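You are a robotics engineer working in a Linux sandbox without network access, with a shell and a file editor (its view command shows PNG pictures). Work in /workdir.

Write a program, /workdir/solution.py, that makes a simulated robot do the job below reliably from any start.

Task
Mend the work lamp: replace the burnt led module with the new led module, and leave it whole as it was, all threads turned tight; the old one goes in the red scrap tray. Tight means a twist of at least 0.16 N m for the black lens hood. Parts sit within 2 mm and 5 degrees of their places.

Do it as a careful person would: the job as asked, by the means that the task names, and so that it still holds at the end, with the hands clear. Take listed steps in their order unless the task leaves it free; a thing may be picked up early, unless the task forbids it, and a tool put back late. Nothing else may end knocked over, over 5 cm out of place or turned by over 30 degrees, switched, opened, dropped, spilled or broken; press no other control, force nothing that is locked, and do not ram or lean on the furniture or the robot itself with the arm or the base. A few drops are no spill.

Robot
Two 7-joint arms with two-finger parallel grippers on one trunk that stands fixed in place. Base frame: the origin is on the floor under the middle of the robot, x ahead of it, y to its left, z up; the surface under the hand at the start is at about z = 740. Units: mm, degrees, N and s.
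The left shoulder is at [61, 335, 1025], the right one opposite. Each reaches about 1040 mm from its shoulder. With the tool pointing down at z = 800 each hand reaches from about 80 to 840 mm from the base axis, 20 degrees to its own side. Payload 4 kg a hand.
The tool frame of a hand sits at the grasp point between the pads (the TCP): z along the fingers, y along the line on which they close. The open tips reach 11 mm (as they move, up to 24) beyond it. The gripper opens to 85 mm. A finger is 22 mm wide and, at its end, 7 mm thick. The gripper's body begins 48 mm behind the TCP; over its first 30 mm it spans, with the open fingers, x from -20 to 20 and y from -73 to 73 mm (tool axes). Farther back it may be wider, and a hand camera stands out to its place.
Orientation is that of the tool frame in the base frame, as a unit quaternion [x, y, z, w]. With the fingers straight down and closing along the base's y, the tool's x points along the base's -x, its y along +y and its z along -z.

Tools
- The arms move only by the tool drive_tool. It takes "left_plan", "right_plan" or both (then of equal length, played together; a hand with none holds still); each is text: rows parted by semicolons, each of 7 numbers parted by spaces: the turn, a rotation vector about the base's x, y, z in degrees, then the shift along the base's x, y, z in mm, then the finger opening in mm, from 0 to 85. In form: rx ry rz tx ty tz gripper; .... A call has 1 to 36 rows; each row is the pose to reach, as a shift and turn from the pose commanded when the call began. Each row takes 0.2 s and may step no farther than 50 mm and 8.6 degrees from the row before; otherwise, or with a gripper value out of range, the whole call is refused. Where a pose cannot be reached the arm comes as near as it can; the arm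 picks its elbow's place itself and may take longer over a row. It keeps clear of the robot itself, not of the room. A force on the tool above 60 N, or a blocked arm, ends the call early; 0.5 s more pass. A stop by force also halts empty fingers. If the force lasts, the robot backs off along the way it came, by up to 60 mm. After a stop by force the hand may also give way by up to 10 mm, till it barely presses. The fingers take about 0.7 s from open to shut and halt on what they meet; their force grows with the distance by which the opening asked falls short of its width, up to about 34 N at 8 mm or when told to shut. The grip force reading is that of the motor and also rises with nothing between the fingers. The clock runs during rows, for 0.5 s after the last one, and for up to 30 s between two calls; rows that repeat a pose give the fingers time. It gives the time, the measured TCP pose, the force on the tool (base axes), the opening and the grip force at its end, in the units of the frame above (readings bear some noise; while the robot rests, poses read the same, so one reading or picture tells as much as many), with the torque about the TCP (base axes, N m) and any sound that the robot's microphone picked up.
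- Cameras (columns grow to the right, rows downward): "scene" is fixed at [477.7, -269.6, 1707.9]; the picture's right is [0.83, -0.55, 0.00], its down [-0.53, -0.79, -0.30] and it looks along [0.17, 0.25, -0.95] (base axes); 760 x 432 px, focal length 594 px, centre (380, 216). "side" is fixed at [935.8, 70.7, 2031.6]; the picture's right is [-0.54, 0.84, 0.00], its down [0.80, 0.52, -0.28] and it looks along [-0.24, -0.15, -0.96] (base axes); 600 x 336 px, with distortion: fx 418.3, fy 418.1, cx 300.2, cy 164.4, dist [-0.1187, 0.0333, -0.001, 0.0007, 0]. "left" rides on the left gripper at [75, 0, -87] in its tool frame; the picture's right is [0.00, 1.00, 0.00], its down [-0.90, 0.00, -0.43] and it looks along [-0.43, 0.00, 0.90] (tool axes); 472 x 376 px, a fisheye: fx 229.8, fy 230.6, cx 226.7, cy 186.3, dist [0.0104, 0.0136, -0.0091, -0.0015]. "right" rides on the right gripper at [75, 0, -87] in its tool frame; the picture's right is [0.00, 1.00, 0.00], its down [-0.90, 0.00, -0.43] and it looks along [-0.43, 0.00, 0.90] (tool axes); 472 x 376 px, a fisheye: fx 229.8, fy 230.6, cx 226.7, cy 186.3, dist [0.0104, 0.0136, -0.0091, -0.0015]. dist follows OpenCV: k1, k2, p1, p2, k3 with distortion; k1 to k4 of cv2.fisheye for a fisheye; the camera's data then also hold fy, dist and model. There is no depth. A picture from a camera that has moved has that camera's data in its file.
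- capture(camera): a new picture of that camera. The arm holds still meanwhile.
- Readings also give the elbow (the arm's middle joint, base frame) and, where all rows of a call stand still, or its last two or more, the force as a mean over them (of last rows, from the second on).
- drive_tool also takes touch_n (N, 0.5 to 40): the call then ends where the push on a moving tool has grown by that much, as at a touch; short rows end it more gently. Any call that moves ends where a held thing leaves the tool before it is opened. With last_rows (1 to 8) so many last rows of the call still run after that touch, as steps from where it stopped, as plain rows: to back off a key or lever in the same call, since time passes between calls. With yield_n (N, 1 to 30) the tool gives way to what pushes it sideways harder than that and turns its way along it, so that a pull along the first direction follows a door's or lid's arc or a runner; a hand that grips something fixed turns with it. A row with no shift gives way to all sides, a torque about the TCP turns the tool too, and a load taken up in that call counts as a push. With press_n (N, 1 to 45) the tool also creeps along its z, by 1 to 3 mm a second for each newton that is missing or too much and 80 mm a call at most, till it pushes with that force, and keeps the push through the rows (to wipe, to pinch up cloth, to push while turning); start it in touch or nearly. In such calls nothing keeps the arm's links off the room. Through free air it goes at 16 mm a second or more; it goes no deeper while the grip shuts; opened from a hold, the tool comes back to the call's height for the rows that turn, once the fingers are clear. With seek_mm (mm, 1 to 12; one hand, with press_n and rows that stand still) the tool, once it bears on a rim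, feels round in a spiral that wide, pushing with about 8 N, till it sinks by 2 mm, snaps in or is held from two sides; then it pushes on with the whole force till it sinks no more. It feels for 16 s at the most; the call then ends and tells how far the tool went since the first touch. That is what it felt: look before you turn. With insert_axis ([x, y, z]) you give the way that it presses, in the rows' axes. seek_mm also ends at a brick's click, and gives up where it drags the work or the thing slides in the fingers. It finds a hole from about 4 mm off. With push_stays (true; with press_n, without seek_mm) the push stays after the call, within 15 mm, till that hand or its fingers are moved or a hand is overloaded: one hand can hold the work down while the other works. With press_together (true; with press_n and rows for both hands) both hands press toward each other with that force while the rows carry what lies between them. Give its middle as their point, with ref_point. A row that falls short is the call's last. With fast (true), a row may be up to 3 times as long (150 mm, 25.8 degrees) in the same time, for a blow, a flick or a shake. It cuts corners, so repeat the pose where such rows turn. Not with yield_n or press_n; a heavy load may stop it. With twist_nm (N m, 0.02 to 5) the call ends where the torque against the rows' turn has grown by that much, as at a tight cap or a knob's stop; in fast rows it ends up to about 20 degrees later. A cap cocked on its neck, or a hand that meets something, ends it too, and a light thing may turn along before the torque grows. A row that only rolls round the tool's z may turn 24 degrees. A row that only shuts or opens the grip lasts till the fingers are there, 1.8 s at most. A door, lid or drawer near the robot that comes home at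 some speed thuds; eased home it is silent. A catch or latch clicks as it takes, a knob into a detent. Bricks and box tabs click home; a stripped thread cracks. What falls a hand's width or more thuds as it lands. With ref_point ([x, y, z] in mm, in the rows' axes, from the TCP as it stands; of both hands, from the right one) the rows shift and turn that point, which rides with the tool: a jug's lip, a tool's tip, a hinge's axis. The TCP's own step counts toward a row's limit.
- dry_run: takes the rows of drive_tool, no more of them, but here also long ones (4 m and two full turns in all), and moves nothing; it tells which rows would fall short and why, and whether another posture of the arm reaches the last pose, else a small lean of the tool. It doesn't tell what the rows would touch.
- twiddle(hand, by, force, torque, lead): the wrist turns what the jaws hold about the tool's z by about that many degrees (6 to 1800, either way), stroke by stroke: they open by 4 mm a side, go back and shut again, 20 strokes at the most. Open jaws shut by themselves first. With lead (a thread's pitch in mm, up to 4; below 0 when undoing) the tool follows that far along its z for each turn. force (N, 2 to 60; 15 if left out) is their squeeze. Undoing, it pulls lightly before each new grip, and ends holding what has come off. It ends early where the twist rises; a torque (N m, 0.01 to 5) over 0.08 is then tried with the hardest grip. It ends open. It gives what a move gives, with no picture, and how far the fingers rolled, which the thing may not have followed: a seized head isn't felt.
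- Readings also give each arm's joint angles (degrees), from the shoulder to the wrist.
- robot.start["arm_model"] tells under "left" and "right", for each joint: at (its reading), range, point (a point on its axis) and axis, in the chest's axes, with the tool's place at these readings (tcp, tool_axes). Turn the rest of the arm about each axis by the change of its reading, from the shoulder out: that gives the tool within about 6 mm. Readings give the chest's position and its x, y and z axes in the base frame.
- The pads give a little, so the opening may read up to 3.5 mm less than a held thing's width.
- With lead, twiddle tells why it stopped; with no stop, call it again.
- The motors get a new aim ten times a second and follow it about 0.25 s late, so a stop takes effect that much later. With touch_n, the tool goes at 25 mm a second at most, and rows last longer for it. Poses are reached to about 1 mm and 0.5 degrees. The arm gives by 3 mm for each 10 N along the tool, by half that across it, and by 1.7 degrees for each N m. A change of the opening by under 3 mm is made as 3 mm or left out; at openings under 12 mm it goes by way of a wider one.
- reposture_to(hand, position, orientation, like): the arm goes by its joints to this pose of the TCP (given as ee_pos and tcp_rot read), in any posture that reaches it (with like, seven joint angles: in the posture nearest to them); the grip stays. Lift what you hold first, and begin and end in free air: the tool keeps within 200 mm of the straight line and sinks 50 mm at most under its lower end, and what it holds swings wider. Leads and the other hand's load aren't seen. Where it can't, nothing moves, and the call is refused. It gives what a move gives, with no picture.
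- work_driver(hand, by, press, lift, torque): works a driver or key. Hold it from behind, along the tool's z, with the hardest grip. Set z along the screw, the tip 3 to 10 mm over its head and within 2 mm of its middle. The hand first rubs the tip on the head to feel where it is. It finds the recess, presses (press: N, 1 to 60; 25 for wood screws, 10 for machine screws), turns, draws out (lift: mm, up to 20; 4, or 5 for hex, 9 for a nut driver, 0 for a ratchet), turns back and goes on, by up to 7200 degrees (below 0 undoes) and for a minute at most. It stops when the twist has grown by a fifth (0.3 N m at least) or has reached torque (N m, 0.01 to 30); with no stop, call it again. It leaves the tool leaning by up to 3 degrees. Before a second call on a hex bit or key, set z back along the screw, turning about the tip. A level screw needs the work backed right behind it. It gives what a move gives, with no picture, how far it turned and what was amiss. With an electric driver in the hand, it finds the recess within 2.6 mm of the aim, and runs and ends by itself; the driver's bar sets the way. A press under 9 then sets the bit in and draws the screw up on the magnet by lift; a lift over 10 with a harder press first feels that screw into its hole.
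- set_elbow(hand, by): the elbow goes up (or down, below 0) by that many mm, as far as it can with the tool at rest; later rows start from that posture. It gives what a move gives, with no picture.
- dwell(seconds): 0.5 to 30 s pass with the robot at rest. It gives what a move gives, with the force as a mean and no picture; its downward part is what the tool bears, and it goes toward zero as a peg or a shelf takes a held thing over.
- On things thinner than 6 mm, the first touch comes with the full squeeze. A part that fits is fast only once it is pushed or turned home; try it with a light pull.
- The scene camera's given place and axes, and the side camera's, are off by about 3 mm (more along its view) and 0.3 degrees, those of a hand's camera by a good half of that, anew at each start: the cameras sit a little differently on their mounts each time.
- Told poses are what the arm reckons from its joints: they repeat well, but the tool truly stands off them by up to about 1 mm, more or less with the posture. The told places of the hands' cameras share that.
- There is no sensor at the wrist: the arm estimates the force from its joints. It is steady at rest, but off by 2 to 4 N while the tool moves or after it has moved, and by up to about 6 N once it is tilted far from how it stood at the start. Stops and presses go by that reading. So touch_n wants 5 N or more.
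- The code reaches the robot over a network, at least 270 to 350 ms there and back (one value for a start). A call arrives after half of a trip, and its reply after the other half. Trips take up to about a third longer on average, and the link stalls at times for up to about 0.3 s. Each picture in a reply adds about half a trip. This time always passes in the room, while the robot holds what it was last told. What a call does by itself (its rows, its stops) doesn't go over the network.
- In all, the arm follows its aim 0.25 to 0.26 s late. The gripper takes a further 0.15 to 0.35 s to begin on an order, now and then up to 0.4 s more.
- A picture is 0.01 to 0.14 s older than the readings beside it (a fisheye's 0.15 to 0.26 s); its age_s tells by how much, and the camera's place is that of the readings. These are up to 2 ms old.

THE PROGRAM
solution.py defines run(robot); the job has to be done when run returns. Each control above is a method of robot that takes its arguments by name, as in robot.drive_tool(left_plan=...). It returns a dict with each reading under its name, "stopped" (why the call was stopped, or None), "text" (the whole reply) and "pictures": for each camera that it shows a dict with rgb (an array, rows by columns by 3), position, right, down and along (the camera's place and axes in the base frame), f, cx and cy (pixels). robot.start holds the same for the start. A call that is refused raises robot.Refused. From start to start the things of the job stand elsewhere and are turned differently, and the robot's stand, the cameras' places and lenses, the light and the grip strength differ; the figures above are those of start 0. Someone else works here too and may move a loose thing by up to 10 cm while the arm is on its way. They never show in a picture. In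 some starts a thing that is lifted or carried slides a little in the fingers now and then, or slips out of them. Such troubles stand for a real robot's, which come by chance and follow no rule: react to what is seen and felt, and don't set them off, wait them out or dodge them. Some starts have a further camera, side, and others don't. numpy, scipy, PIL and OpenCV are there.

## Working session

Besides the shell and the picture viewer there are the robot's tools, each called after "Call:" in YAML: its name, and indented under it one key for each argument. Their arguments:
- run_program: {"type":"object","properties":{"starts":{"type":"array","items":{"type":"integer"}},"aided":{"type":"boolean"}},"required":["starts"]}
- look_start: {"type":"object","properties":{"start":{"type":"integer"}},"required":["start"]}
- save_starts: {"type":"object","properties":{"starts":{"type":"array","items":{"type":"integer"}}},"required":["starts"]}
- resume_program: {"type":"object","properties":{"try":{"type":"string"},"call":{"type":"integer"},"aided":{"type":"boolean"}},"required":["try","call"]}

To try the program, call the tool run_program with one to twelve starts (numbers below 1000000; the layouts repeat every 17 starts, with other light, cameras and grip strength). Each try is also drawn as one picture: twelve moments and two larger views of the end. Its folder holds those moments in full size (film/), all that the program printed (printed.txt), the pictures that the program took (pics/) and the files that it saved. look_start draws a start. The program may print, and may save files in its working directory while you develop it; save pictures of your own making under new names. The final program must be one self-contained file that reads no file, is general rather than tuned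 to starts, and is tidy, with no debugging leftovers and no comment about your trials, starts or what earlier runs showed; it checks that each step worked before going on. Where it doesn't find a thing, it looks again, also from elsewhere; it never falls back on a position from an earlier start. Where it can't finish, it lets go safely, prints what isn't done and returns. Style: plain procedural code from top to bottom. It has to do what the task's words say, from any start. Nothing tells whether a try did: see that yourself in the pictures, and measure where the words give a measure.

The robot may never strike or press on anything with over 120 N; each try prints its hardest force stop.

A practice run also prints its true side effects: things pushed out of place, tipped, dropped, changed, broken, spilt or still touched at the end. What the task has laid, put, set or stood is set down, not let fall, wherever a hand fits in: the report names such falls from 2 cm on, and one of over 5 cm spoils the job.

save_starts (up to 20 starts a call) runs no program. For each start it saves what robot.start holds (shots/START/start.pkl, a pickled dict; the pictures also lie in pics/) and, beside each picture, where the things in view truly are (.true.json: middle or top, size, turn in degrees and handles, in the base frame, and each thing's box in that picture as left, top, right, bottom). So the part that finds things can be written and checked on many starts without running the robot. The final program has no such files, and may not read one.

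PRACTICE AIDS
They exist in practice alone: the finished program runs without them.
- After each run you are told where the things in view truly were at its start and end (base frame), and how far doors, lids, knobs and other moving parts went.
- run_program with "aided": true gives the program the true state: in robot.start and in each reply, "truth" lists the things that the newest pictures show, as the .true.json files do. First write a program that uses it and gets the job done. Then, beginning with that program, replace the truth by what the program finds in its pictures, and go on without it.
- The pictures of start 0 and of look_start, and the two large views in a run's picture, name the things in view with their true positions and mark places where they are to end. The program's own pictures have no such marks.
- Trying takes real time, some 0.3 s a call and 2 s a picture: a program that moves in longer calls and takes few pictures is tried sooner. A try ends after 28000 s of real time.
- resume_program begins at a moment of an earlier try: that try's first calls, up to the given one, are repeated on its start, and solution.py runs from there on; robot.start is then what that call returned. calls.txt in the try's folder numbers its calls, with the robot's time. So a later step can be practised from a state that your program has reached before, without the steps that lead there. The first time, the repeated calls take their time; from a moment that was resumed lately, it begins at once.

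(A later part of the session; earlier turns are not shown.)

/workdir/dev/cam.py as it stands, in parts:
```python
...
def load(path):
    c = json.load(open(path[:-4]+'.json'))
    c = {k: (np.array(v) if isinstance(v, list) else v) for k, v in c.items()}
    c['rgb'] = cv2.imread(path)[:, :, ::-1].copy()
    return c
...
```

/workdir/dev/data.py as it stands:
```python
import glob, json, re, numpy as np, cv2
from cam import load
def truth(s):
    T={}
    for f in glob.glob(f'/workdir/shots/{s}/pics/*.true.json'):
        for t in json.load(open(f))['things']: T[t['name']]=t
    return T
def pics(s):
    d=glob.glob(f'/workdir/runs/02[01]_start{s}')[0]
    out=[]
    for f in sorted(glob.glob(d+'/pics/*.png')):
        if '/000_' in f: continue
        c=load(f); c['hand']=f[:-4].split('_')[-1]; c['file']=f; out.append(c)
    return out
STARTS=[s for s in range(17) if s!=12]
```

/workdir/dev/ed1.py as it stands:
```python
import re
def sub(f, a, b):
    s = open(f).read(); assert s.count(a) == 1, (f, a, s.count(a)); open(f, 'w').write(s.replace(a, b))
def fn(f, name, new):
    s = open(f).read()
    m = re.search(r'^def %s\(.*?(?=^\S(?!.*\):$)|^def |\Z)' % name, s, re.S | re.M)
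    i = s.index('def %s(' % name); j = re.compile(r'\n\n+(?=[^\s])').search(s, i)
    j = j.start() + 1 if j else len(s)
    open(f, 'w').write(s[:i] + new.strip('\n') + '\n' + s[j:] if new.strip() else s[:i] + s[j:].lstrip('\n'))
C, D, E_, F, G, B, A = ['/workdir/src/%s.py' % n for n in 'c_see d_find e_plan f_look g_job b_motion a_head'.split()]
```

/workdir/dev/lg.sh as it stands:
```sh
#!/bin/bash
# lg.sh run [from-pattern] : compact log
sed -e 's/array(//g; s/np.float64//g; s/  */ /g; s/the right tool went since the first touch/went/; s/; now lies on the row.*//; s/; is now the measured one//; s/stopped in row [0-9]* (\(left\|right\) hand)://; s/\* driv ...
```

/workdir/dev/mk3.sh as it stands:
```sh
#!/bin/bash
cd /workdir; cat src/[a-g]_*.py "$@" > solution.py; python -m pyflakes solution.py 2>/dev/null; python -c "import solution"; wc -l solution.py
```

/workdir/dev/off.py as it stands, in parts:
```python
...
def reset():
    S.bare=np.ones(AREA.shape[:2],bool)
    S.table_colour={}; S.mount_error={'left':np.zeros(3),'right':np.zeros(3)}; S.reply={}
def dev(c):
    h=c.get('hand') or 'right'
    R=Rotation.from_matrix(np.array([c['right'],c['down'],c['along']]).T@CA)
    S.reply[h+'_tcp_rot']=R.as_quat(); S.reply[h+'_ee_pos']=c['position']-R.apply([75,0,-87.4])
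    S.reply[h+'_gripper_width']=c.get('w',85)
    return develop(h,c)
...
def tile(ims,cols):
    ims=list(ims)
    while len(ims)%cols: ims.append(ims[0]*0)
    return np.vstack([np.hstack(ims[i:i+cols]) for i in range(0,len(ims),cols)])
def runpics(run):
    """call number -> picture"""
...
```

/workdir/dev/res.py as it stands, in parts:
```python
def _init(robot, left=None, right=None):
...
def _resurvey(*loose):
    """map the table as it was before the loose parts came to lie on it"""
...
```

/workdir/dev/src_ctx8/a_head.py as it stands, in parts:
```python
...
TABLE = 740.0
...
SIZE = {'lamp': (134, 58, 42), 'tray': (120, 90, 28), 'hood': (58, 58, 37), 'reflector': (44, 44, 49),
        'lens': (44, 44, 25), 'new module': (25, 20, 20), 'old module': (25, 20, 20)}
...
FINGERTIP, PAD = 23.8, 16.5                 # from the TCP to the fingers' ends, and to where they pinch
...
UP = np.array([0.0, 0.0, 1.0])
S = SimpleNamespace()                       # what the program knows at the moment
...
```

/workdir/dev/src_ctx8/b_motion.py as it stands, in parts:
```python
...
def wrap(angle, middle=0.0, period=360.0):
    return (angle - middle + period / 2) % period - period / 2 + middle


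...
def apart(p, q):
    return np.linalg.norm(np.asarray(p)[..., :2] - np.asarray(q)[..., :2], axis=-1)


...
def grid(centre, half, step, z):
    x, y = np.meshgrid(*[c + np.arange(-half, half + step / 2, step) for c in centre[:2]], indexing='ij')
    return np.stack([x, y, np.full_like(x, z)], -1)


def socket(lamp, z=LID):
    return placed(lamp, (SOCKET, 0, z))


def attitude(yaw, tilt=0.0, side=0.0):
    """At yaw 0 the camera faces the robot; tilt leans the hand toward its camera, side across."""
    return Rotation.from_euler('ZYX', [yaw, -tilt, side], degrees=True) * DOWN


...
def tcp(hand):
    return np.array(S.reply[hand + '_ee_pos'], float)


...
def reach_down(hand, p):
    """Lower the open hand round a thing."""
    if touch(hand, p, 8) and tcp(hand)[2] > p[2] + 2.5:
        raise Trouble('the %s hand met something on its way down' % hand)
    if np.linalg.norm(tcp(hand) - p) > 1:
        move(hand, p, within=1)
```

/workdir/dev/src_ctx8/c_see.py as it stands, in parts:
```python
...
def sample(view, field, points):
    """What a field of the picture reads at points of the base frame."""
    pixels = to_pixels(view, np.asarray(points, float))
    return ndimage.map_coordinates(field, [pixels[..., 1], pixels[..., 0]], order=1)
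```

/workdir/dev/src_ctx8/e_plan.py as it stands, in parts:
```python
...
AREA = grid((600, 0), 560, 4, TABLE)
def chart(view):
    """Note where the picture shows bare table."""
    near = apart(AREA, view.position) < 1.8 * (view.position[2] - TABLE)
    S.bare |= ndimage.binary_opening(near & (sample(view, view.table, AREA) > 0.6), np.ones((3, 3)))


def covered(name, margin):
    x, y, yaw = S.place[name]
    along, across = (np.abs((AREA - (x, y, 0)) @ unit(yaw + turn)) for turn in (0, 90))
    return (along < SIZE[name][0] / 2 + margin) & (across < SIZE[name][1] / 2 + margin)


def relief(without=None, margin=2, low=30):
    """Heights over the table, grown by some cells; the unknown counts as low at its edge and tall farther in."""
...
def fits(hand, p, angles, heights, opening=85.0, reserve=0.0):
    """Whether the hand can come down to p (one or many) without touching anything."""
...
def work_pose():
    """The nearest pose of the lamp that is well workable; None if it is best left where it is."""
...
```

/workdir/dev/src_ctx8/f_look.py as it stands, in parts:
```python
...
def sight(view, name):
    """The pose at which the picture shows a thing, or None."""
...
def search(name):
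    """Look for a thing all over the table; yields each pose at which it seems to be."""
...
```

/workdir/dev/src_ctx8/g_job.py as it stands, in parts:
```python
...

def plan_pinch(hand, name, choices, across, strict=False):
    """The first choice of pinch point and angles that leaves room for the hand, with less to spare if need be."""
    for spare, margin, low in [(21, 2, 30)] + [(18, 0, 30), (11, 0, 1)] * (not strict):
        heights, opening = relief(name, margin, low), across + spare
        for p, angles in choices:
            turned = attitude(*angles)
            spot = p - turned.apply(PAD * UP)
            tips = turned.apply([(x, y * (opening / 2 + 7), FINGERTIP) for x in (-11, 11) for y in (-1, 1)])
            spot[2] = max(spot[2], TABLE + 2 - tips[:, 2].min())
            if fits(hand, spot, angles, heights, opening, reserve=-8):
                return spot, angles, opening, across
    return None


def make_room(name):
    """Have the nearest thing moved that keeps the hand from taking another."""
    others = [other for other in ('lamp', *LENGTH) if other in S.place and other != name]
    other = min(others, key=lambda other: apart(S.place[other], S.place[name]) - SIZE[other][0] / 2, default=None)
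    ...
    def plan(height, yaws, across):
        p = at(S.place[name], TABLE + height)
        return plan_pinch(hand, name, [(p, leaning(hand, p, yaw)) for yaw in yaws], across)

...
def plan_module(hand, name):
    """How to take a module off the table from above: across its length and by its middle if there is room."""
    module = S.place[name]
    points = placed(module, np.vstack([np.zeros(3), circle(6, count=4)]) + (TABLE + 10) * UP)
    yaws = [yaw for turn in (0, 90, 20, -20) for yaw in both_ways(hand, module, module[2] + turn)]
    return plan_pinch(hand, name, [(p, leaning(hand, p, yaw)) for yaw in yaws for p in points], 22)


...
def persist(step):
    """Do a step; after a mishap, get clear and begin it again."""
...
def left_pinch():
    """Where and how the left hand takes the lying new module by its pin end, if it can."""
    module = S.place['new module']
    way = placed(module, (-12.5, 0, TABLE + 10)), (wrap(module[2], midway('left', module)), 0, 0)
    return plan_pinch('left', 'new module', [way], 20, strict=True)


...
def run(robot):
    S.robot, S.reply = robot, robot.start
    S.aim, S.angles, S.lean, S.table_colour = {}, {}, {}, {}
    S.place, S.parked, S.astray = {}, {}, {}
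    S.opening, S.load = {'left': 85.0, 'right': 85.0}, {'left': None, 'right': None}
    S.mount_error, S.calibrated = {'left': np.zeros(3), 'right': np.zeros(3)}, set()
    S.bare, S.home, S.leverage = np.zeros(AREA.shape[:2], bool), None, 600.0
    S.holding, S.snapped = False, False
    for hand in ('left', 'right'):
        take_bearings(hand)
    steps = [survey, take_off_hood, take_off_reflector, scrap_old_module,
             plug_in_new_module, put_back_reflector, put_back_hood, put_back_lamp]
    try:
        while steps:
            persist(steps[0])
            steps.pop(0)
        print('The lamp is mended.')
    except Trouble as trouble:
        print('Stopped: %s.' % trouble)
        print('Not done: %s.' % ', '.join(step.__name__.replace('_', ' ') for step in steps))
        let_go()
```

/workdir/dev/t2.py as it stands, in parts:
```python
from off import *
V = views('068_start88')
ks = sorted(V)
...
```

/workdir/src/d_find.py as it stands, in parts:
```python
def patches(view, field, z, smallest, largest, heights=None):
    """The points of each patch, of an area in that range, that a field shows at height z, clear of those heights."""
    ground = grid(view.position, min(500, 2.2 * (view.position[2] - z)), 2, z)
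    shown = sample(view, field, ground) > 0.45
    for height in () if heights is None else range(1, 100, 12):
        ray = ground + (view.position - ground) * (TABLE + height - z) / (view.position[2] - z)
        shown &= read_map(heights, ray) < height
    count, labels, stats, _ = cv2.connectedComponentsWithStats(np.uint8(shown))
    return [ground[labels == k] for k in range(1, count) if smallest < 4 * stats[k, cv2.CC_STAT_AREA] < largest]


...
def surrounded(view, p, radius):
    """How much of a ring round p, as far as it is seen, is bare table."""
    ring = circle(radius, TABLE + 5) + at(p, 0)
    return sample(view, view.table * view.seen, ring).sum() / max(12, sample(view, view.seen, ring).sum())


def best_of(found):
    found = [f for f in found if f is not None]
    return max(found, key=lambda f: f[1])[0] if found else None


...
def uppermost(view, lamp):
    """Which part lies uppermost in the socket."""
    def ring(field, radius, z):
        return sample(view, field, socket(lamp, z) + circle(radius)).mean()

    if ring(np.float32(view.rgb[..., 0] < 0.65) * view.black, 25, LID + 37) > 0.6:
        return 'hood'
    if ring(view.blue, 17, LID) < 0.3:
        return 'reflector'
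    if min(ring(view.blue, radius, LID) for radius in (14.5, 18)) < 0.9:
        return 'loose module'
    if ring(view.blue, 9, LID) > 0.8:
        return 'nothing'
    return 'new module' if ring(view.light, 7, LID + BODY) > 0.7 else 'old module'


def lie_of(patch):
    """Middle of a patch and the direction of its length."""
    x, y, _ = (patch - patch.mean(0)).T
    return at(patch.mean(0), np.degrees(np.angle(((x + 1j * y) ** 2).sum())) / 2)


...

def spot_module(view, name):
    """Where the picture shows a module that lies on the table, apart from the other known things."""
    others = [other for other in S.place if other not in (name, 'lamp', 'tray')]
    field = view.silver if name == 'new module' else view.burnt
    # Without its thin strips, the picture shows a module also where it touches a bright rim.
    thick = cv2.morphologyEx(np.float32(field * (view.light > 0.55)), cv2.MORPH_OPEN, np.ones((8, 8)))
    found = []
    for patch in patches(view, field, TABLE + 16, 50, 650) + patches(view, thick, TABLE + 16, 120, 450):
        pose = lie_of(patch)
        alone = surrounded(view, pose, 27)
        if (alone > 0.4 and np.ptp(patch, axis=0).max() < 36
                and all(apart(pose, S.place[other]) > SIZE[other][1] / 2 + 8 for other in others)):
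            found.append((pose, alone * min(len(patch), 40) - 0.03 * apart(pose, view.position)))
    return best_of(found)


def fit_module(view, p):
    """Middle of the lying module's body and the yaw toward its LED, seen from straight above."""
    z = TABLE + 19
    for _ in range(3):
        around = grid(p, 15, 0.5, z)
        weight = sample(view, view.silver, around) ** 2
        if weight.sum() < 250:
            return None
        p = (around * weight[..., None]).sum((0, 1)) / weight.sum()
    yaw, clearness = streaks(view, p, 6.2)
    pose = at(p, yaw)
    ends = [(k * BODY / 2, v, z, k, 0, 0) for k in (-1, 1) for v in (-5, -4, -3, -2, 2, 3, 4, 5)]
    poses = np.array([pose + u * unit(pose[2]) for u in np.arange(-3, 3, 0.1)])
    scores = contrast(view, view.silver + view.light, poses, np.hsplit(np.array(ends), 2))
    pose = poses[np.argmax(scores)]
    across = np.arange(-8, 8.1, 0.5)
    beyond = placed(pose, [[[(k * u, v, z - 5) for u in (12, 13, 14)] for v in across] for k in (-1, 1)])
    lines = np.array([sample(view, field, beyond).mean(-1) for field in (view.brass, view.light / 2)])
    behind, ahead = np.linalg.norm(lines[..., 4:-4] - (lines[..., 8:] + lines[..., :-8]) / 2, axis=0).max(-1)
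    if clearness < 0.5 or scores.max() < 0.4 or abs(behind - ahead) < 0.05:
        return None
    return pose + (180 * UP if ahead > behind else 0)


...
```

```bash
cd /workdir; python - <<'EOF'
import json,glob
f=sorted(glob.glob('shots/3/pics/*scene*.true.json') or glob.glob('shots/*/pics/*scene*.true.json'))[0]
d=json.load(open(f)); print(f)
for t in (d if isinstance(d,list) else d.get('things',d)): print(str(t)[:200])
EOF
ls dev; ls shots | wc -l
```

```text
shots/3/pics/000_scene.true.json
{'name': 'yellow lamp body', 'centre': [555.0, -85.0, 765.0], 'size': [134.0, 58.0, 50.0], 'yaw': -113.0, 'tilt': 0, 'foot_top_z': [740.0, 790.0], 'box': [249, 216, 320, 271]}
{'name': 'reflector', 'centre': [542.0, -117.0, 797.0], 'size': [44.0, 44.0, 30.0], 'yaw': -113.0, 'tilt': 0, 'foot_top_z': [782.0, 812.0], 'box': [285, 206, 304, 220]}
{'name': 'lens', 'centre': [542.0, -117.0, 818.0], 'size': [44.0, 44.0, 25.0], 'yaw': -113.0, 'tilt': 0, 'foot_top_z': [806.0, 831.0], 'box': [284, 204, 304, 221]}
{'name': 'new led module', 'centre': [421.0, -361.0, 750.0], 'size': [20.0, 20.0, 25.0], 'yaw': 148.0, 'tilt': 90, 'foot_top_z': [740.0, 760.0], 'box': [392, 164, 403, 175]}
{'name': 'black lens hood', 'centre': [542.0, -117.0, 801.0], 'size': [58.0, 58.0, 37.0], 'yaw': -113.0, 'tilt': 0, 'foot_top_z': [782.0, 819.0], 'box': [280, 202, 311, 234]}
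{'name': 'burnt led module', 'centre': [542.0, -117.0, 788.0], 'size': [20.0, 20.0, 25.0], 'yaw': -113.0, 'tilt': 0, 'foot_top_z': [776.0, 801.0], 'box': [291, 215, 301, 221]}
{'name': 'scrap tray', 'top': [448.0, 121.0, 744.0], 'size': [108.0, 78.0], 'yaw': -94.0}
{'name': 'red scrap tray', 'centre': [448.0, 121.0, 754.0], 'size': [120.0, 90.0, 28.0], 'yaw': -94.0, 'tilt': 0, 'foot_top_z': [740.0, 768.0], 'box': [239, 309, 314, 388]}
{'name': 'work lamp leaflet', 'centre': [766.0, -286.0, 873.0], 'size': [420.0, 193.0, 265.0], 'yaw': -91.0, 'tilt': 0, 'foot_top_z': [740.0, 1005.0], 'box': [132, 0, 330, 228]}
br.sh
c1.py
cam.py
data.py
e1.py
e10.py
e11.py
e12.py
e13.py
e14.py
e2.py
e3.py
e4.py
e5.py
e6.py
e7.py
e8.py
e9.py
ed1.py
ed2.py
final_v1.py
g1.py
g2.py
g3.py
inj.py
k2.py
k3.py
k4.py
kin.py
lay.py
lg.sh
lib.py
log.py
m.png
m2.png
mk.sh
mk2.sh
mk3.sh
mont.py
off.py
ov.py
ov0.png
ov1.png
ov2.png
p1.py
p2.py
p3.py
p4.py
p5.py
p6.py
p7.py
p8.py
q1.py
r1.py
res.py
src_ctx2
src_ctx3
src_ctx4
src_ctx5
src_ctx6
src_ctx7
src_ctx8
t1.py
t10.py
t11.py
t12.py
t13.py
t14.py
t2.py
t3.py
t4.py
t5.py
t6.py
t7.py
t8.py
t9.py
tight.py
tr.sh
z.py
z1.png
z2.png
57
```

```bash
cd /workdir; cp dev/src_ctx8/d_find.py src/d_find.py; cd dev; cat > ed2.py <<'EOF'
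from ed1 import *
fn(D,'spot_module','''def without_strips(view):
    """The silver in a picture, less thin strips such as a bright rim that a module may lie against."""
    thick = cv2.morphologyEx(np.float32(view.silver * (view.light > 0.55)), cv2.MORPH_OPEN, np.ones((9, 9)))
    return view.silver * ndimage.binary_dilation(thick > 0.45, iterations=3)


def spot_module(view, name):
    """Where the picture shows a module that lies on the table, apart from the other known things."""
    others = [other for other in S.place if other not in (name, 'lamp', 'tray')]
    shown = patches(view, view.silver if name == 'new module' else view.burnt, TABLE + 16, 50, 650)
    if name == 'new module' and name in S.place:
        near = [patch for patch in shown + patches(view, without_strips(view), TABLE + 16, 150, 650)
                if apart(patch.mean(0), S.place[name]) < 20]
        shown += near[:1]
    found = []
    for patch in shown:
        pose = lie_of(patch)
        alone = surrounded(view, pose, 27)
        if (alone > 0.4 and np.ptp(patch, axis=0).max() < 36
                and all(apart(pose, S.place[other]) > SIZE[other][1] / 2 + 8 for other in others)):
            found.append((pose, alone * min(len(patch), 40) - 0.03 * apart(pose, view.position)))
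    return best_of(found)
''')
sub(D,'''    z = TABLE + 19
    for _ in range(3):
        around = grid(p, 15, 0.5, z)
        weight = sample(view, view.silver, around) ** 2
''','''    z, silver = TABLE + 19, without_strips(view)
    for _ in range(3):
        around = grid(p, 15, 0.5, z)
        weight = sample(view, silver, around) ** 2
''')
EOF
python ed2.py; cat > t3.py <<'EOF'
from off import *
import re, os
src = open('/workdir/dev/src_ctx8/d_find.py').read()
for f in ('spot_module','fit_module'):
    m = re.search(r'def %s.*?\n\n\n' % f, src, re.S); exec(m.group(0).replace('def '+f,'def old_'+f))
for run in sys.argv[1:]:
    try: R = runpics(run)
    except Exception as e: print(run, 'skip'); continue
    reset(); S.place = {}; out = []; first=set()
    for n, c in sorted(R.items()):
        if c['hand'] not in ('left','right'): continue
        if c['hand'] in first and not (895 < c['position'][2] < 925 and c['along'][2] < -0.6): continue
        first.add(c['hand'])
        v = dev(c); S.place = {}
        a = old_spot_module(v, 'new module')
        if a is None or apart(a, v.position) > 15:
            if run != '068_start88' or apart(v.position, (511,-236)) > 8: continue
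            a = np.array([511,-236,0.])
        S.place = {'new module': a}
        b = spot_module(v, 'new module')
        fa, fb = old_fit_module(v, a), fit_module(v, b)
        out.append('%d:%s' % (n, 'NN' if fa is None and fb is None else ('old None %s' % fb) if fa is None else 'new None' if fb is None else '%.1f/%.1f/%.0f' % (apart(a,b), apart(fa, fb), wrap(fa[2]-fb[2]))))
    print(run, ' '.join(out))
EOF
python t3.py $(cd ../runs; ls -d 068_* 064_* 06[0-3]_*)
```

```text
060_start52 
061_start52 
062_start71 122:0.0/0.2/-0 138:0.0/0.1/0 143:0.0/0.1/0 147:0.0/0.1/0
062_start72 149:0.0/0.0/0 153:0.0/0.1/-0 158:0.0/0.2/-0 162:0.0/0.1/0 255:NN 259:NN 276:0.0/0.5/1 281:0.0/0.1/-0
062_start73 155:0.0/0.1/-0 160:0.0/0.0/0
062_start74 139:0.0/0.0/0 157:0.0/0.2/0 162:0.0/0.0/0 166:0.0/0.1/0
062_start75 120:0.0/0.0/-0 139:0.0/0.0/0 144:0.0/0.0/-0 148:0.0/0.0/-0
062_start76 140:0.0/0.1/-0 156:0.0/0.1/0 161:0.0/0.2/0 165:0.0/0.3/0
062_start77 121:0.0/0.1/0 141:0.0/0.1/0 145:0.0/0.1/0 149:0.0/0.0/0
062_start78 155:0.0/0.2/-0 160:0.0/0.3/-0 165:0.0/0.1/-0 169:0.0/0.1/-0
063_start72 142:0.0/0.0/0 146:0.0/0.1/-0 151:0.0/0.1/0 155:0.0/0.0/0
063_start79 152:0.0/0.1/0 156:0.0/0.1/0
063_start80 121:0.0/0.1/0 139:0.0/0.2/0 144:0.0/0.2/0 148:0.0/0.1/-0
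063_start81 142:0.0/0.1/0 160:0.0/0.2/0 166:0.0/0.2/1 170:0.0/0.0/0
063_start82 150:0.0/0.1/-0 169:0.0/0.2/0 174:0.0/0.2/0 178:0.0/0.1/0
063_start83 191:0.0/0.0/-0 207:0.0/0.2/0 213:0.0/0.0/-0 218:0.0/0.1/0 229:0.0/0.0/-0 237:0.0/0.0/-0 242:0.0/0.0/-0
064_start102 142:0.0/0.0/-0 160:0.0/0.0/0 165:0.0/0.1/-0 169:0.0/0.1/-0
064_start103 118:0.0/0.3/1 124:0.0/0.2/0 129:0.0/0.0/-0 133:0.0/0.1/0
064_start104 138:0.0/0.0/-0 158:0.0/0.3/0 163:0.0/0.1/0 167:0.0/0.3/0
064_start105 126:0.0/0.2/-0 143:0.0/0.0/0 148:0.0/0.2/0 153:0.0/0.1/0
064_start106 146:0.0/0.1/0 150:0.0/0.0/-0 155:0.0/0.1/-0 159:0.0/0.1/0
064_start107 151:0.0/0.1/-0 156:0.0/0.0/-0
064_start108 139:0.0/0.0/-0 157:0.0/0.1/-0 162:0.0/0.2/-0 166:0.0/0.1/-0
064_start109 123:0.0/0.0/0 141:0.0/0.1/0 146:0.0/0.0/-0 150:0.0/0.1/0
064_start110 140:0.0/0.1/0 156:0.0/0.1/-0 161:0.0/0.1/-0 165:0.0/0.1/-0
068_start105 177:0.0/0.1/-0 193:0.0/0.1/0 198:0.0/0.1/0 202:0.0/0.0/-0
068_start109 120:0.0/0.0/-0 137:0.0/0.0/0 143:0.0/0.0/-0 147:0.0/0.1/0 162:0.0/0.1/-0 170:0.0/0.1/-0 186:0.0/0.1/0
068_start84 191:0.0/0.1/0 196:0.0/0.1/0 200:0.0/0.0/0 204:0.0/0.0/-0
068_start85 143:0.0/0.0/0 159:0.0/0.0/-0 164:0.0/0.0/-0 168:0.0/0.0/0
068_start86 121:0.0/0.2/0 127:0.0/0.2/0 132:0.0/0.0/0 136:0.0/0.1/0
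068_start87 148:0.0/0.1/-0 165:0.0/0.2/0 170:0.0/0.1/0 174:0.0/0.2/0
068_start88 114:0.0/0.2/-0 131:0.0/0.2/-0 136:0.0/0.0/0 140:0.0/0.1/0 205:old None [ 511.03 -234.01  127.19] 252:old None [ 511.26 -234.2   126.68] 281:old None [ 511.15 -234.04  128.2 ] 321:old None [ 511.32 -234.05  126.77] 456:old None [ 511.02 -234.19  126.83] 498:old None [ 511.22 -233.81  127.91]
068_start89 143:0.0/0.0/0 147:0.0/0.1/-0 152:0.0/0.1/0 156:0.0/0.0/0
```

```bash
cd /workdir/dev; cat > t4.py <<'EOF'
from off import *
def chart2(view):
    near = apart(AREA, view.position) < 1.8 * (view.position[2] - TABLE)
    bare = np.minimum(sample(view, view.table, AREA), sample(view, view.table, AREA + 10 * UP)) > 0.6
    S.bare |= ndimage.binary_opening(near & bare, np.ones((3, 3)))
ims=[]
for run in sys.argv[1:]:
    R = runpics(run); reset(); ks = sorted(R)[:7]
    V = [dev(R[n]) for n in ks]
    res=[]; maps=[]
    for ch in (chart, chart2):
        S.bare = np.zeros(AREA.shape[:2], bool); S.place = {}; S.leverage=600.
        for v in V[:4]: ch(v)
        for name in ('lamp','tray','new module'):
            poses = [(sight(v, name), v) for v in V[:4]]
            S.place[name] = best_of([(p, -apart(p, v.position)) for p, v in poses if p is not None]); S.bare |= covered(name, 20)
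        for v in V[4:]: ch(v)
        g = work_pose(); res.append((None if g is None else g.round(), left_pinch() is not None if 'left_pinch' in globals() else '')); maps.append(S.bare.copy())
    print(run, S.place['lamp'].round(), res[0][0], res[1][0])
    ims.append(np.uint8(np.dstack([maps[1], maps[1], maps[0]])*255)[30:220])
cv2.imwrite('/tmp/a.png', tile(ims,6))
EOF
python t4.py $(cd ../runs; ls -d 068_start8* 064_* 063_*8[0-3])
```

```text
063_start80 [500.  -5. -91.] None None
063_start81 [ 723.  -83. -105.] [687. -83. -75.] [687. -83. -75.]
063_start82 [ 625. -151. -102.] [ 625. -151.  -82.] [ 625. -151.  -82.]
063_start83 [ 530.  -22. -102.] [494. -46. -72.] [494. -46. -72.]
064_start102 [ 728. -157.  -62.] [ 512. -157.  -92.] [ 512. -157.  -92.]
064_start103 [ 561. -175.  -69.] None None
064_start104 [ 513.  -73. -174.] [ 513.  -73. -110.] [ 513.  -73. -110.]
064_start105 [ 559.  -88. -113.] [ 559.  -88. -103.] [ 559.  -88. -103.]
064_start106 [608. -98. -73.] [608. -74. -73.] [632. -74. -73.]
064_start107 [ 651.   95. -117.] [627.  -1. -87.] [615.  -1. -87.]
064_start108 [ 614.  -71. -135.] [ 566.  -95. -105.] [ 566.  -95. -105.]
064_start109 [461. -68. -85.] None None
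064_start110 [ 563. -127. -108.] [ 563. -127.  -98.] [ 551. -127.  -98.]
068_start84 [ 598.   79. -107.] [598.  19. -87.] [598.  19. -87.]
068_start85 [ 730. -157.  -62.] [ 694. -121.  -82.] [ 694. -121.  -82.]
068_start86 [ 561. -173.  -69.] None None
068_start87 [ 509.  -74. -174.] [ 509.  -74. -110.] [ 509.  -74. -110.]
068_start88 [ 557.  -88. -113.] [ 557.  -88. -103.] [ 557.  -88. -103.]
068_start89 [ 607. -100.  -73.] [607. -64. -73.] [607. -64. -73.]
```

View /tmp/a.png

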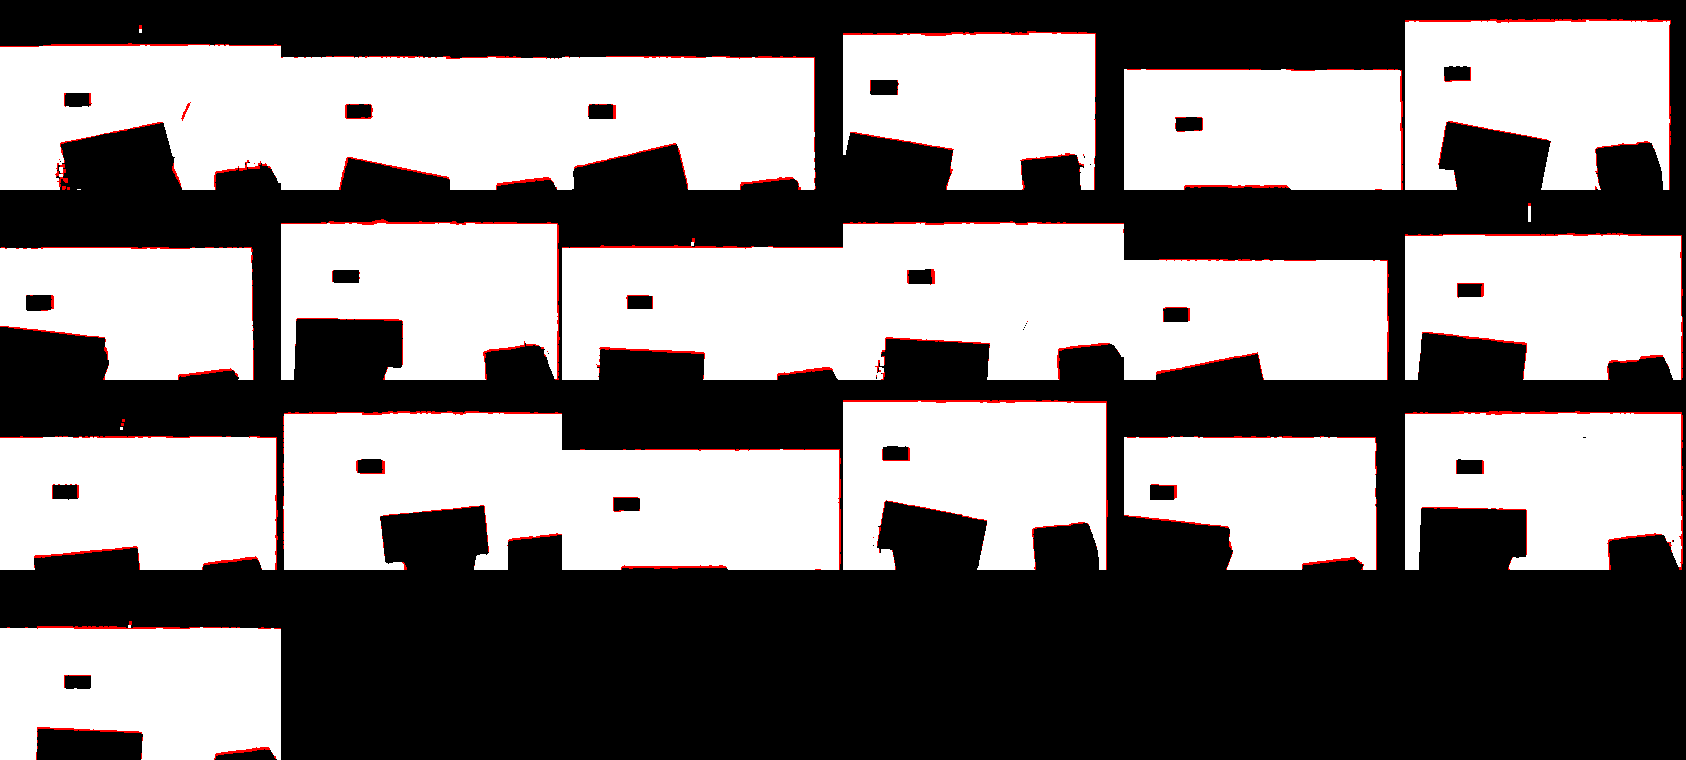

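```bash
cd /workdir/dev; cat > ed2.py <<'EOF'
from ed1 import *
fn(E_,'chart','''def chart(view):
    """Note where the picture shows bare table; a shiny wall that mirrors the table is told by what is above it."""
    near = apart(AREA, view.position) < 1.8 * (view.position[2] - TABLE)
    bare = sample(view, view.table, [AREA, AREA + 10 * UP]).min(0) > 0.6
    S.bare |= ndimage.binary_opening(near & bare, np.ones((3, 3)))
''')
EOF
python ed2.py; cat res.py r1.py; sed -n 186,202p ../runs/068_start88/calls.txt | cut -c1-150; ./lg.sh 068_start88 | sed -n 70,90p
```

```text
def _init(robot, left=None, right=None):
    robot = _Robot(robot)
    S.robot, S.reply = robot, robot.start
    S.aim, S.angles, S.table_colour, S.place, S.lean = {}, {}, {}, {}, {}
    S.opening = {h: (85.0 if width(h) > 84 else 0.0) for h in SHOULDER}; S.load = {'left': None, 'right': None}
    S.mount_error, S.calibrated = {'left': np.zeros(3), 'right': np.zeros(3)}, set()
    S.bare, S.holding, S.home, S.astray = np.zeros(AREA.shape[:2], bool), False, [], {}
    S.snapped = False; S.parked = {}; S.leverage = 600.0
    for h in SHOULDER:
        y, t, s = (tool(h)*DOWN.inv()).as_euler('ZYX', degrees=True); S.angles[h] = np.array([wrap(y, 160), -t, s]); take_bearings(h)
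def F(h='right'): return np.array(S.reply[h+'_force'])
def tr(*names):
    S.robot.capture(camera='left'); return [(n, _tr(n)) for n in names]
def _resurvey(*loose):
    """map the table as it was before the loose parts came to lie on it"""
    for h in SHOULDER: grip(h, 85)
    views = []
    for hand in ('right', 'left'):
        rest(hand); views.append(look(hand))
    for hand in ('left', 'right'):
        rest(OTHER[hand]); travel(hand, LOOKOUTS[hand][0], (90,), within=4); views.append(look(hand))
    for view in views: chart(view)
    S.robot.capture(camera='scene')
    for n in ('lamp', 'tray') + loose:
        c, y, t = _tr(n); S.place[n] = at(c, y); S.bare |= covered(n, 20 if n in ('lamp', 'tray') else 8)

def run(robot):
    _init(robot); S.opening['right'] = 23.9
    p = S.aim['right'][0]
    for o in (27, 31, 40):
        grip('right', o); S.robot.capture(camera='right'); print(o, width('right'), S.reply['right_grip_force'], tcp('right'), F(), _tr('lamp'))
    for h in (4, 8, 12, 25):
        drive('right', p + h * UP, step=4); S.robot.capture(camera='right')
        print(h, tcp('right'), width('right'), _tr('lamp'), _tr('new module'), F())
186 457.9 s drive_tool
187 461.5 s drive_tool
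188 466.3 s drive_tool
189 469.0 s drive_tool
190 471.4 s drive_tool
191 475.6 s drive_tool
192 476.7 s drive_tool
193 477.0 s capture
194 478.2 s drive_tool
195 479.3 s drive_tool
196 480.3 s drive_tool
197 480.6 s capture
198 482.0 s drive_tool
199 483.0 s drive_tool
200 484.2 s drive_tool
201 484.5 s capture
202 485.9 s drive_tool
 377.4 #146 meeting_place -> [598. 80. 875.]
 379.7 #147 held left new module [-11.3 0.4 16.5 81.5 92. ] at [383. -28. 876.]
 387.7 #150 fit_pins . 2 -> (1, [ 0.8, -14.4, 168. ]), 'true', (-12), 2)
 397.4 #154 grasp right new module -> ([598.4, 63.1, 912.8]), 20, 37.2)
 399.2 #155 insert_module
 399.2 #155 calibrate right lamp -> [-1.5 0.8 0. ]
 400.9 #156 held right new module [-1.1 -0. 27.7 0. 2. ] at [599. 63. 913.]
 415.4 #160 SLID right new module [-1.6 0.1 27.2 17. 2. ] at [ 478. -149. 876.]
 417.3 #162 examine_socket right -> ([ 546.3, -118. , 0. ]), 'true', [ 546.3, -118.5, 0. ]))
 417.3 #162 uppermost . [ 559.1 -86.5 -112.2] -> nothing
 417.3 #162 find_holes . [ 559.1 -86.5 -112.2] -> ([ 546.3, -117.9, -112.2]), [ 546.3, -118. , 782. ]))
 417.3 #162 measure_pins [ 546.3 -117.9 -112.2]
 454.6 #183 SLID right new module [ -0.3 17.1 121.4 3. 75. ] at [ 546. -118. 934.]
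 454.6 #183 !! TROUBLE the new module slipped out of the right hand
 454.6 #183 get_clear
 455.3 #184 {} right [ 546.2 -117.9 934.4] F [1, 0.7, -1] w 0.0 ['heard: thud', ' the held thing left the tool']
 471.4 #190 recover new module
 476.7 #193 examine right lamp -> ([ 559.2, -87. , -112.3]), 'true', ([559, -87, 765], -112, 0))
 476.7 #193 find_loose_module . [ 559.2 -87. -112.3] -> (None, ([460, 122, 754], -86, 90), ([511, -236, 750], 35, 90))
 480.3 #197 examine_socket right -> ([ 546.3, -118.4, 0. ]), 'true', [ 546.3, -118.5, 0. ]))
 480.3 #197 uppermost . [ 559.2 -86.9 -112.3] -> nothing
```

```bash
cd /workdir/dev; cat > r1.py <<'EOF'

def run(robot):
    _init(robot)
    _resurvey('hood', 'reflector', 'new module')
    S.home = S.place['lamp']; S.place['old module'] = S.place['tray']
    for n in ('hood', 'reflector'): S.parked[n] = S.place[n]
    S.astray['new module'] = socket(S.place.pop('new module') * 0 + S.place['lamp'], 0)
    persist(plug_in_new_module)
    print('done')
EOF
./mk3.sh dev/log.py dev/res.py dev/r1.py
```

```text
1723 solution.py
```

Call:
resume_program:
  try: "068_start88"
  call: 190
  aided: true

```text
start 88: the program crashed; ended at 697 s after 148 calls; force stops 0; side effects: none; picture: runs/069_start88/film.png
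truly, at the start (base frame, mm): yellow lamp body middle [555.0, -86.0, 765.0], turned -113.0 degrees; reflector middle [542.0, -117.0, 797.0], turned -113.0 degrees; lens middle [542.0, -117.0, 818.0], turned -113.0 degrees; new led module middle [420.0, -361.0, 750.0], turned 148.0 degrees; black lens hood middle [542.0, -117.0, 801.0], turned -113.0 degrees; burnt led module middle [542.0, -117.0, 788.0], turned -113.0 degrees; scrap tray top [449.0, 121.0, 744.0], turned -94.0 degrees; red scrap tray middle [449.0, 121.0, 754.0], turned -94.0 degrees; work lamp leaflet middle [766.0, -286.0, 873.0], turned -91.0 degrees
truly, at the end (base frame, mm): yellow lamp body middle [559.0, -87.0, 765.0], turned -112.0 degrees; reflector middle [375.0, -259.0, 755.0], turned -116.0 degrees; lens middle [375.0, -259.0, 776.0], turned -107.0 degrees; new led module middle [511.0, -236.0, 750.0], turned 35.0 degrees; black lens hood middle [400.0, -140.0, 758.0], turned -157.0 degrees; burnt led module middle [460.0, 122.0, 754.0], turned -86.0 degrees; scrap tray top [449.0, 121.0, 744.0], turned -94.0 degrees; work lamp leaflet middle [766.0, -286.0, 873.0], turned -91.0 degrees; red scrap tray middle [449.0, 121.0, 754.0], turned -94.0 degrees; returns carton middle [865.0, 370.0, 795.0], turned -84.0 degrees
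Trouble: the right hand met something on its way down.
Trouble: the right hand met something on its way down.
Trouble: the right hand met something on its way down.
Trouble: the right hand met something on its way down.
Trouble: the right hand met something on its way down.
Trouble: the right hand met something on its way down.
Trouble: the right hand met something on its way down.
Traceback (most recent call last):
  File "solution.py", line 1722, in run
    persist(plug_in_new_module)
    ~~~~~~~^^^^^^^^^^^^^^^^^^^^
  File "solution.py", line 1289, in persist
    raise Trouble('too many attempts')
<run_path>.Trouble: too many attempts
```

```bash
cd /workdir/dev; ./lg.sh 069_start88 | head -40; cat log.py | head -80
```

```text
 484.6 #10 recover new module
 494.7 #14 examine right lamp -> ([ 559.8, -86. , -112. ]), 'true', ([559, -87, 765], -112, 0))
 494.7 #14 find_loose_module . [ 559.8 -86. -112. ] -> (None, ([460, 122, 754], -86, 90), ([511, -236, 750], 35, 90))
 498.3 #18 examine_socket right -> ([ 547.3, -116.6, 0. ]), 'true', [ 546.3, -118.5, 0. ]))
 498.3 #18 uppermost . [ 560.1 -85. -112. ] -> nothing
 506.9 #26 examine right new module -> ([ 511.5, -234.4, 88. ]), 'true', ([511, -236, 750], 35, 90))
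 506.9 #26 plug_in_new_module
 511.5 #30 examine right lamp -> ([ 560. , -85.9, -112.5]), 'true', ([559, -87, 765], -112, 0))
 511.5 #30 take_new_module
 511.5 #30 lay_module_flat
 518.7 #35 examine right new module -> ([ 511.3, -233.6, -78.1]), 'true', ([511, -236, 750], 35, 90))
 518.7 #35 examine_lying right -> (True, [ 511.2, -233.8, 128.6]))
 518.7 #35 lay_module_ready
 524.4 #39 confirm right new module -> ('true', ([511, -236, 750], 35, 90))
 527.4 #40 {'touch_n': 8} right [ 511.3 -234.5 776.3] F [1.2, 1.9, 1] w 33.5 [" TOUCH
 527.4 #40 !! TROUBLE the right hand met something on its way down
 527.4 #40 get_clear
 531.6 #42 recover new module
 537.2 #45 examine right new module -> ([ 511.6, -234.2, 87.8]), 'true', ([511, -236, 750], 35, 90))
 537.2 #45 plug_in_new_module
 541.6 #49 examine right lamp -> ([ 560.1, -85.9, -112.4]), 'true', ([559, -87, 765], -112, 0))
 541.6 #49 take_new_module
 541.6 #49 lay_module_flat
 547.0 #53 examine right new module -> ([ 510.9, -233.5, -81.5]), 'true', ([511, -236, 750], 35, 90))
 547.0 #53 examine_lying right -> (True, [ 510.9, -233.6, 127.8]))
 547.0 #53 lay_module_ready
 553.5 #57 confirm right new module -> ('true', ([511, -236, 750], 35, 90))
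 556.6 #58 {'touch_n': 8} right [ 510.5 -233.1 776.3] F [1.7, 0.9, 2.1] w 32.8 [" TOUCH
 556.6 #58 !! TROUBLE the right hand met something on its way down
 556.6 #58 get_clear
 560.1 #60 recover new module
 565.0 #63 examine right new module -> ([ 511.1, -234. , -84.9]), 'true', ([511, -236, 750], 35, 90))
 565.0 #63 plug_in_new_module
 569.6 #67 examine right lamp -> ([ 560.2, -85.9, -112.4]), 'true', ([559, -87, 765], -112, 0))
 569.6 #67 take_new_module
 569.6 #67 lay_module_flat
 574.4 #71 examine right new module -> ([ 511.5, -233.7, -88.9]), 'true', ([511, -236, 750], 35, 90))
 574.4 #71 examine_lying right -> (True, [ 511.4, -233.8, 127.2]))
 574.4 #71 lay_module_ready
 580.2 #75 confirm right new module -> ('true', ([511, -236, 750], 35, 90))


# ================= dev logging
import functools, traceback, time as _time
np.set_printoptions(precision=1, suppress=True, linewidth=200)
_LOG = open('log.txt', 'w'); _JO = open('joints.txt', 'w'); _T = {}; _D = [0]; _N = [0]
_NAMES = {'lamp': 'yellow lamp body', 'tray': 'red scrap tray', 'hood': 'black lens hood', 'reflector': 'reflector', 'new module': 'new led module', 'old module': 'burnt led module', 'lens': 'lens'}
def _log(*a): print('%6.1f #%d' % (S.reply['clock'], _N[0]), '  '*_D[0], *a, file=_LOG, flush=True)
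def _truth(r):
    for t in r.get('truth', []) or []:
        if 'centre' in t: _T[t['name']] = t
def _tr(name):
    t = _T.get(_NAMES[name]); return None if t is None else (t['centre'], t['yaw'], t['tilt'])
_R = {}
def _rel():
    for h in ('left', 'right'):
        n = getattr(S, 'load', {}).get(h)
        if not n: _R.pop(h, None); continue
        t = _T.get(_NAMES[n])
        if t is None or _NAMES[n] not in [x['name'] for x in S.reply.get('truth', [])]: continue
        v = np.append(tool(h).inv().apply(np.array(t['centre'])-tcp(h)), [wrap(t['yaw']-S.angles[h][0]), t['tilt']])
        if h not in _R or np.abs(v-_R[h])[:3].max() > 1.6 or (abs(S.angles[h][1:]).max() < 1 and max(abs(wrap(v[3]-_R[h][3], 0, 90)), abs(v[4]-_R[h][4])) > 2.5):
            _log('SLID' if h in _R and (n != 'old module' and h == 'right' or np.abs(v-_R[h])[:3].max() > 2.5) else 'held', h, n, v, 'at', tcp(h).round()); _R[h] = v
class _Robot:
    def __init__(self, r): self._r = r; self.start = r.start; self.Refused = r.Refused; _truth(r.start)
    def __getattr__(self, k):
        f = getattr(self._r, k)
        def g(**kw):
            r = f(**kw); _N[0] += 1; _truth(r)
            if k != 'capture':
                S.reply = r; _rel()
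                _h = kw.get('hand') or ('left' if 'left_plan' in kw else 'right'); print(_N[0], _h, np.round(tcp(_h)), np.round(S.angles.get(_h, 0)), np.round(r[_h+'_joint angles']), np.round(r[_h+'_elbow']), 'w', width(_h), file=_JO, flush=True)
                h = kw.get('hand') or ('left' if 'left_plan' in kw else 'right')
                ex = [l for l in r['text'].split('\n') if any(w in l for w in ('went', 'heard', 'rolled', 'stopped'))]
                if ex or 'press_n' in kw or k != 'drive_tool':
                    S.reply = r
                    _log('*', k, {a: b for a, b in kw.items() if 'plan' not in a and a not in ('position', 'orientation', 'like')}, h, np.array(r[h+'_ee_pos']), 'F', r[h+'_force'], 'w', r[h+'_gripper_width'], [e[:150].replace('the commanded pose', '').replace('the force on the tool changed by as much as was asked', 'TOUCH') for e in ex])
            return r
        return g
def _wrap(name, show=None):
    f = globals()[name]
    @functools.wraps(f)
    def g(*a, **k):
        short = [x if isinstance(x, (str, int, float)) else np.array(x) if isinstance(x, (np.ndarray, tuple)) else '.' for x in a]
        if not show: _log(name, *short); _D[0] += 1
        try:
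            r = f(*a, **k)
        except Trouble as e:
            if not hasattr(e, 'seen'): e.seen = 1; _log('!! TROUBLE', e)
            raise
        finally:
            if not show: _D[0] -= 1
        if show: _log(name, *short, '->', show(r, *a))
        return r
    globals()[name] = g
for _n in 'survey take_off_hood take_off_reflector pull_old_module scrap_old_module plug_in_new_module put_back_reflector put_back_hood put_back_lamp hold_lamp shift_lamp park fetch take_new_module lay_module_ready measure_pins get_clear recover set_down push_pins_in lift_off_lamp take_module lay_module_flat insert_module let_go turn_over stand_up put_back_lens lift_out set_in make_room'.split():
    if _n in globals(): _wrap(_n)
_wrap('examine', lambda r, h, n: (S.place[n], 'true', _tr(n)))
_wrap('examine_socket', lambda r, h: (socket(S.place['lamp'], 0), 'true', socket((*_tr('lamp')[0][:2], _tr('lamp')[1]), 0)))
_wrap('confirm', lambda r, h, n, *a: ('true', _tr(n)))
_wrap('calibrate', lambda r, h, n: S.mount_error[h])
_wrap('grasp', lambda r, h, n, *a: (tcp(h), width(h), S.reply[h+'_grip_force']))
_wrap('fit_pins', lambda r, s, p: (len(s), r, 'true', wrap(_tr('new module')[1]-s[-1][1][2], 0, 90), _tr('new module')[2]))
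_wrap('uppermost', lambda r, *a: r)
_wrap('meeting_place', lambda r, *a: r)
_wrap('find_holes', lambda r, v, l: (r, socket(l)))
_drive = drive
def drive(hand, p, angles=None, step=40.0, **o):
    r = _drive(hand, p, angles, step, **o)
    miss = np.linalg.norm(tcp(hand)-p); skew = np.degrees((tool(hand)*S.aim[hand][1].inv()).magnitude())
    if not r and not o and (miss > 5 or skew > 3): _log('SHORT', hand, np.array(p), np.array(S.angles[hand]), 'miss %.0f skew %.0f' % (miss, skew), S.reply[hand+'_joint angles'])
    return r
_run = run
def run(robot):
    _run(_Robot(robot))
    _log('END', {n: _tr(n) for n in _NAMES}, 'cpu', _time.process_time())
_wrap("note_lens", lambda r, p: (S.place.get("lens"), _tr("lens")))
_wrap('examine_lying', lambda r, h: (r is not None, S.place['new module']))
_wrap('land', lambda r, p: (r - p).round(2).tolist())
_wrap('holds_scrap', lambda r, *a: r)
```

```bash
cd /workdir/dev; cat > ed2.py <<'EOF'
from ed1 import *
fn(G,'plan_pinch','''def plan_pinch(hand, name, choices, across, strict=False):
    """The first choice of pinch point and angles that leaves room for the hand, with less to spare if need be."""
    def bumps(plan):
        return sum(apart(plan[0], p) < 15 and abs(wrap(plan[1][0] - yaw, 0, 180)) < 10 for p, yaw in S.bumps)

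    plans = []
    for spare, margin, low in [(21, 2, 30)] + [(18, 0, 30), (11, 0, 30), (11, 0, 1)] * (not strict):
        heights, opening = relief(name, margin, low), across + spare
        for p, angles in choices:
            turned = attitude(*angles)
            spot = p - turned.apply(PAD * UP)
            tips = turned.apply([(x, y * (opening / 2 + 7), FINGERTIP) for x in (-11, 11) for y in (-1, 1)])
            spot[2] = max(spot[2], TABLE + 2 - tips[:, 2].min())
            if fits(hand, spot, angles, heights, opening, reserve=-8):
                plans.append((spot, angles, opening, across))
    return min(plans, key=bumps, default=None)
''')
sub(B,'''tcp(hand)[2] > p[2] + 2.5:
        raise Trouble''','''tcp(hand)[2] > p[2] + 2.5:
        S.bumps.append((p, S.angles[hand][0]))
        raise Trouble''')
sub(G,"for turn in (0, 90, 20, -20) for yaw","for turn in (0, 90, 20, -20, 40, -40) for yaw")
sub(G,"    S.place, S.parked, S.astray = {}, {}, {}\n","    S.place, S.parked, S.astray, S.bumps = {}, {}, {}, []\n")
EOF
python ed2.py; sed -i 's/S.snapped = False; S.parked = {};/S.snapped = False; S.bumps = []; S.parked = {};/' res.py
sed -i "s/S.bare |= covered(n, 20 if n in ('lamp', 'tray') else 8)/S.bare |= covered(n, 20 if n in ('lamp', 'tray') else 8) \& ((AREA[..., 1] > -248) | (n != 'new module'))/" res.py; ./mk3.sh dev/log.py dev/res.py dev/r1.py
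```

```text
1728 solution.py
```

Call:
resume_program:
  try: "068_start88"
  call: 190
  aided: true

```text
start 88: the program ran to its end; ended at 901 s after 263 calls; force stops 0; side effects: none; picture: runs/070_start88/film.png
truly, at the start (base frame, mm): yellow lamp body middle [555.0, -86.0, 765.0], turned -113.0 degrees; reflector middle [542.0, -117.0, 797.0], turned -113.0 degrees; lens middle [542.0, -117.0, 818.0], turned -113.0 degrees; new led module middle [420.0, -361.0, 750.0], turned 148.0 degrees; black lens hood middle [542.0, -117.0, 801.0], turned -113.0 degrees; burnt led module middle [542.0, -117.0, 788.0], turned -113.0 degrees; scrap tray top [449.0, 121.0, 744.0], turned -94.0 degrees; red scrap tray middle [449.0, 121.0, 754.0], turned -94.0 degrees; work lamp leaflet middle [766.0, -286.0, 873.0], turned -91.0 degrees
truly, at the end (base frame, mm): yellow lamp body middle [559.0, -88.0, 765.0], turned -112.0 degrees; reflector middle [375.0, -259.0, 755.0], turned -116.0 degrees; lens middle [375.0, -259.0, 776.0], turned -107.0 degrees; new led module middle [547.0, -120.0, 788.0], turned -112.0 degrees; black lens hood middle [400.0, -140.0, 758.0], turned -157.0 degrees; burnt led module middle [460.0, 122.0, 754.0], turned -86.0 degrees; scrap tray top [449.0, 121.0, 744.0], turned -94.0 degrees; red scrap tray middle [449.0, 121.0, 754.0], turned -94.0 degrees; work lamp leaflet middle [766.0, -286.0, 873.0], turned -91.0 degrees; returns carton middle [865.0, 370.0, 795.0], turned -84.0 degrees
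done
```

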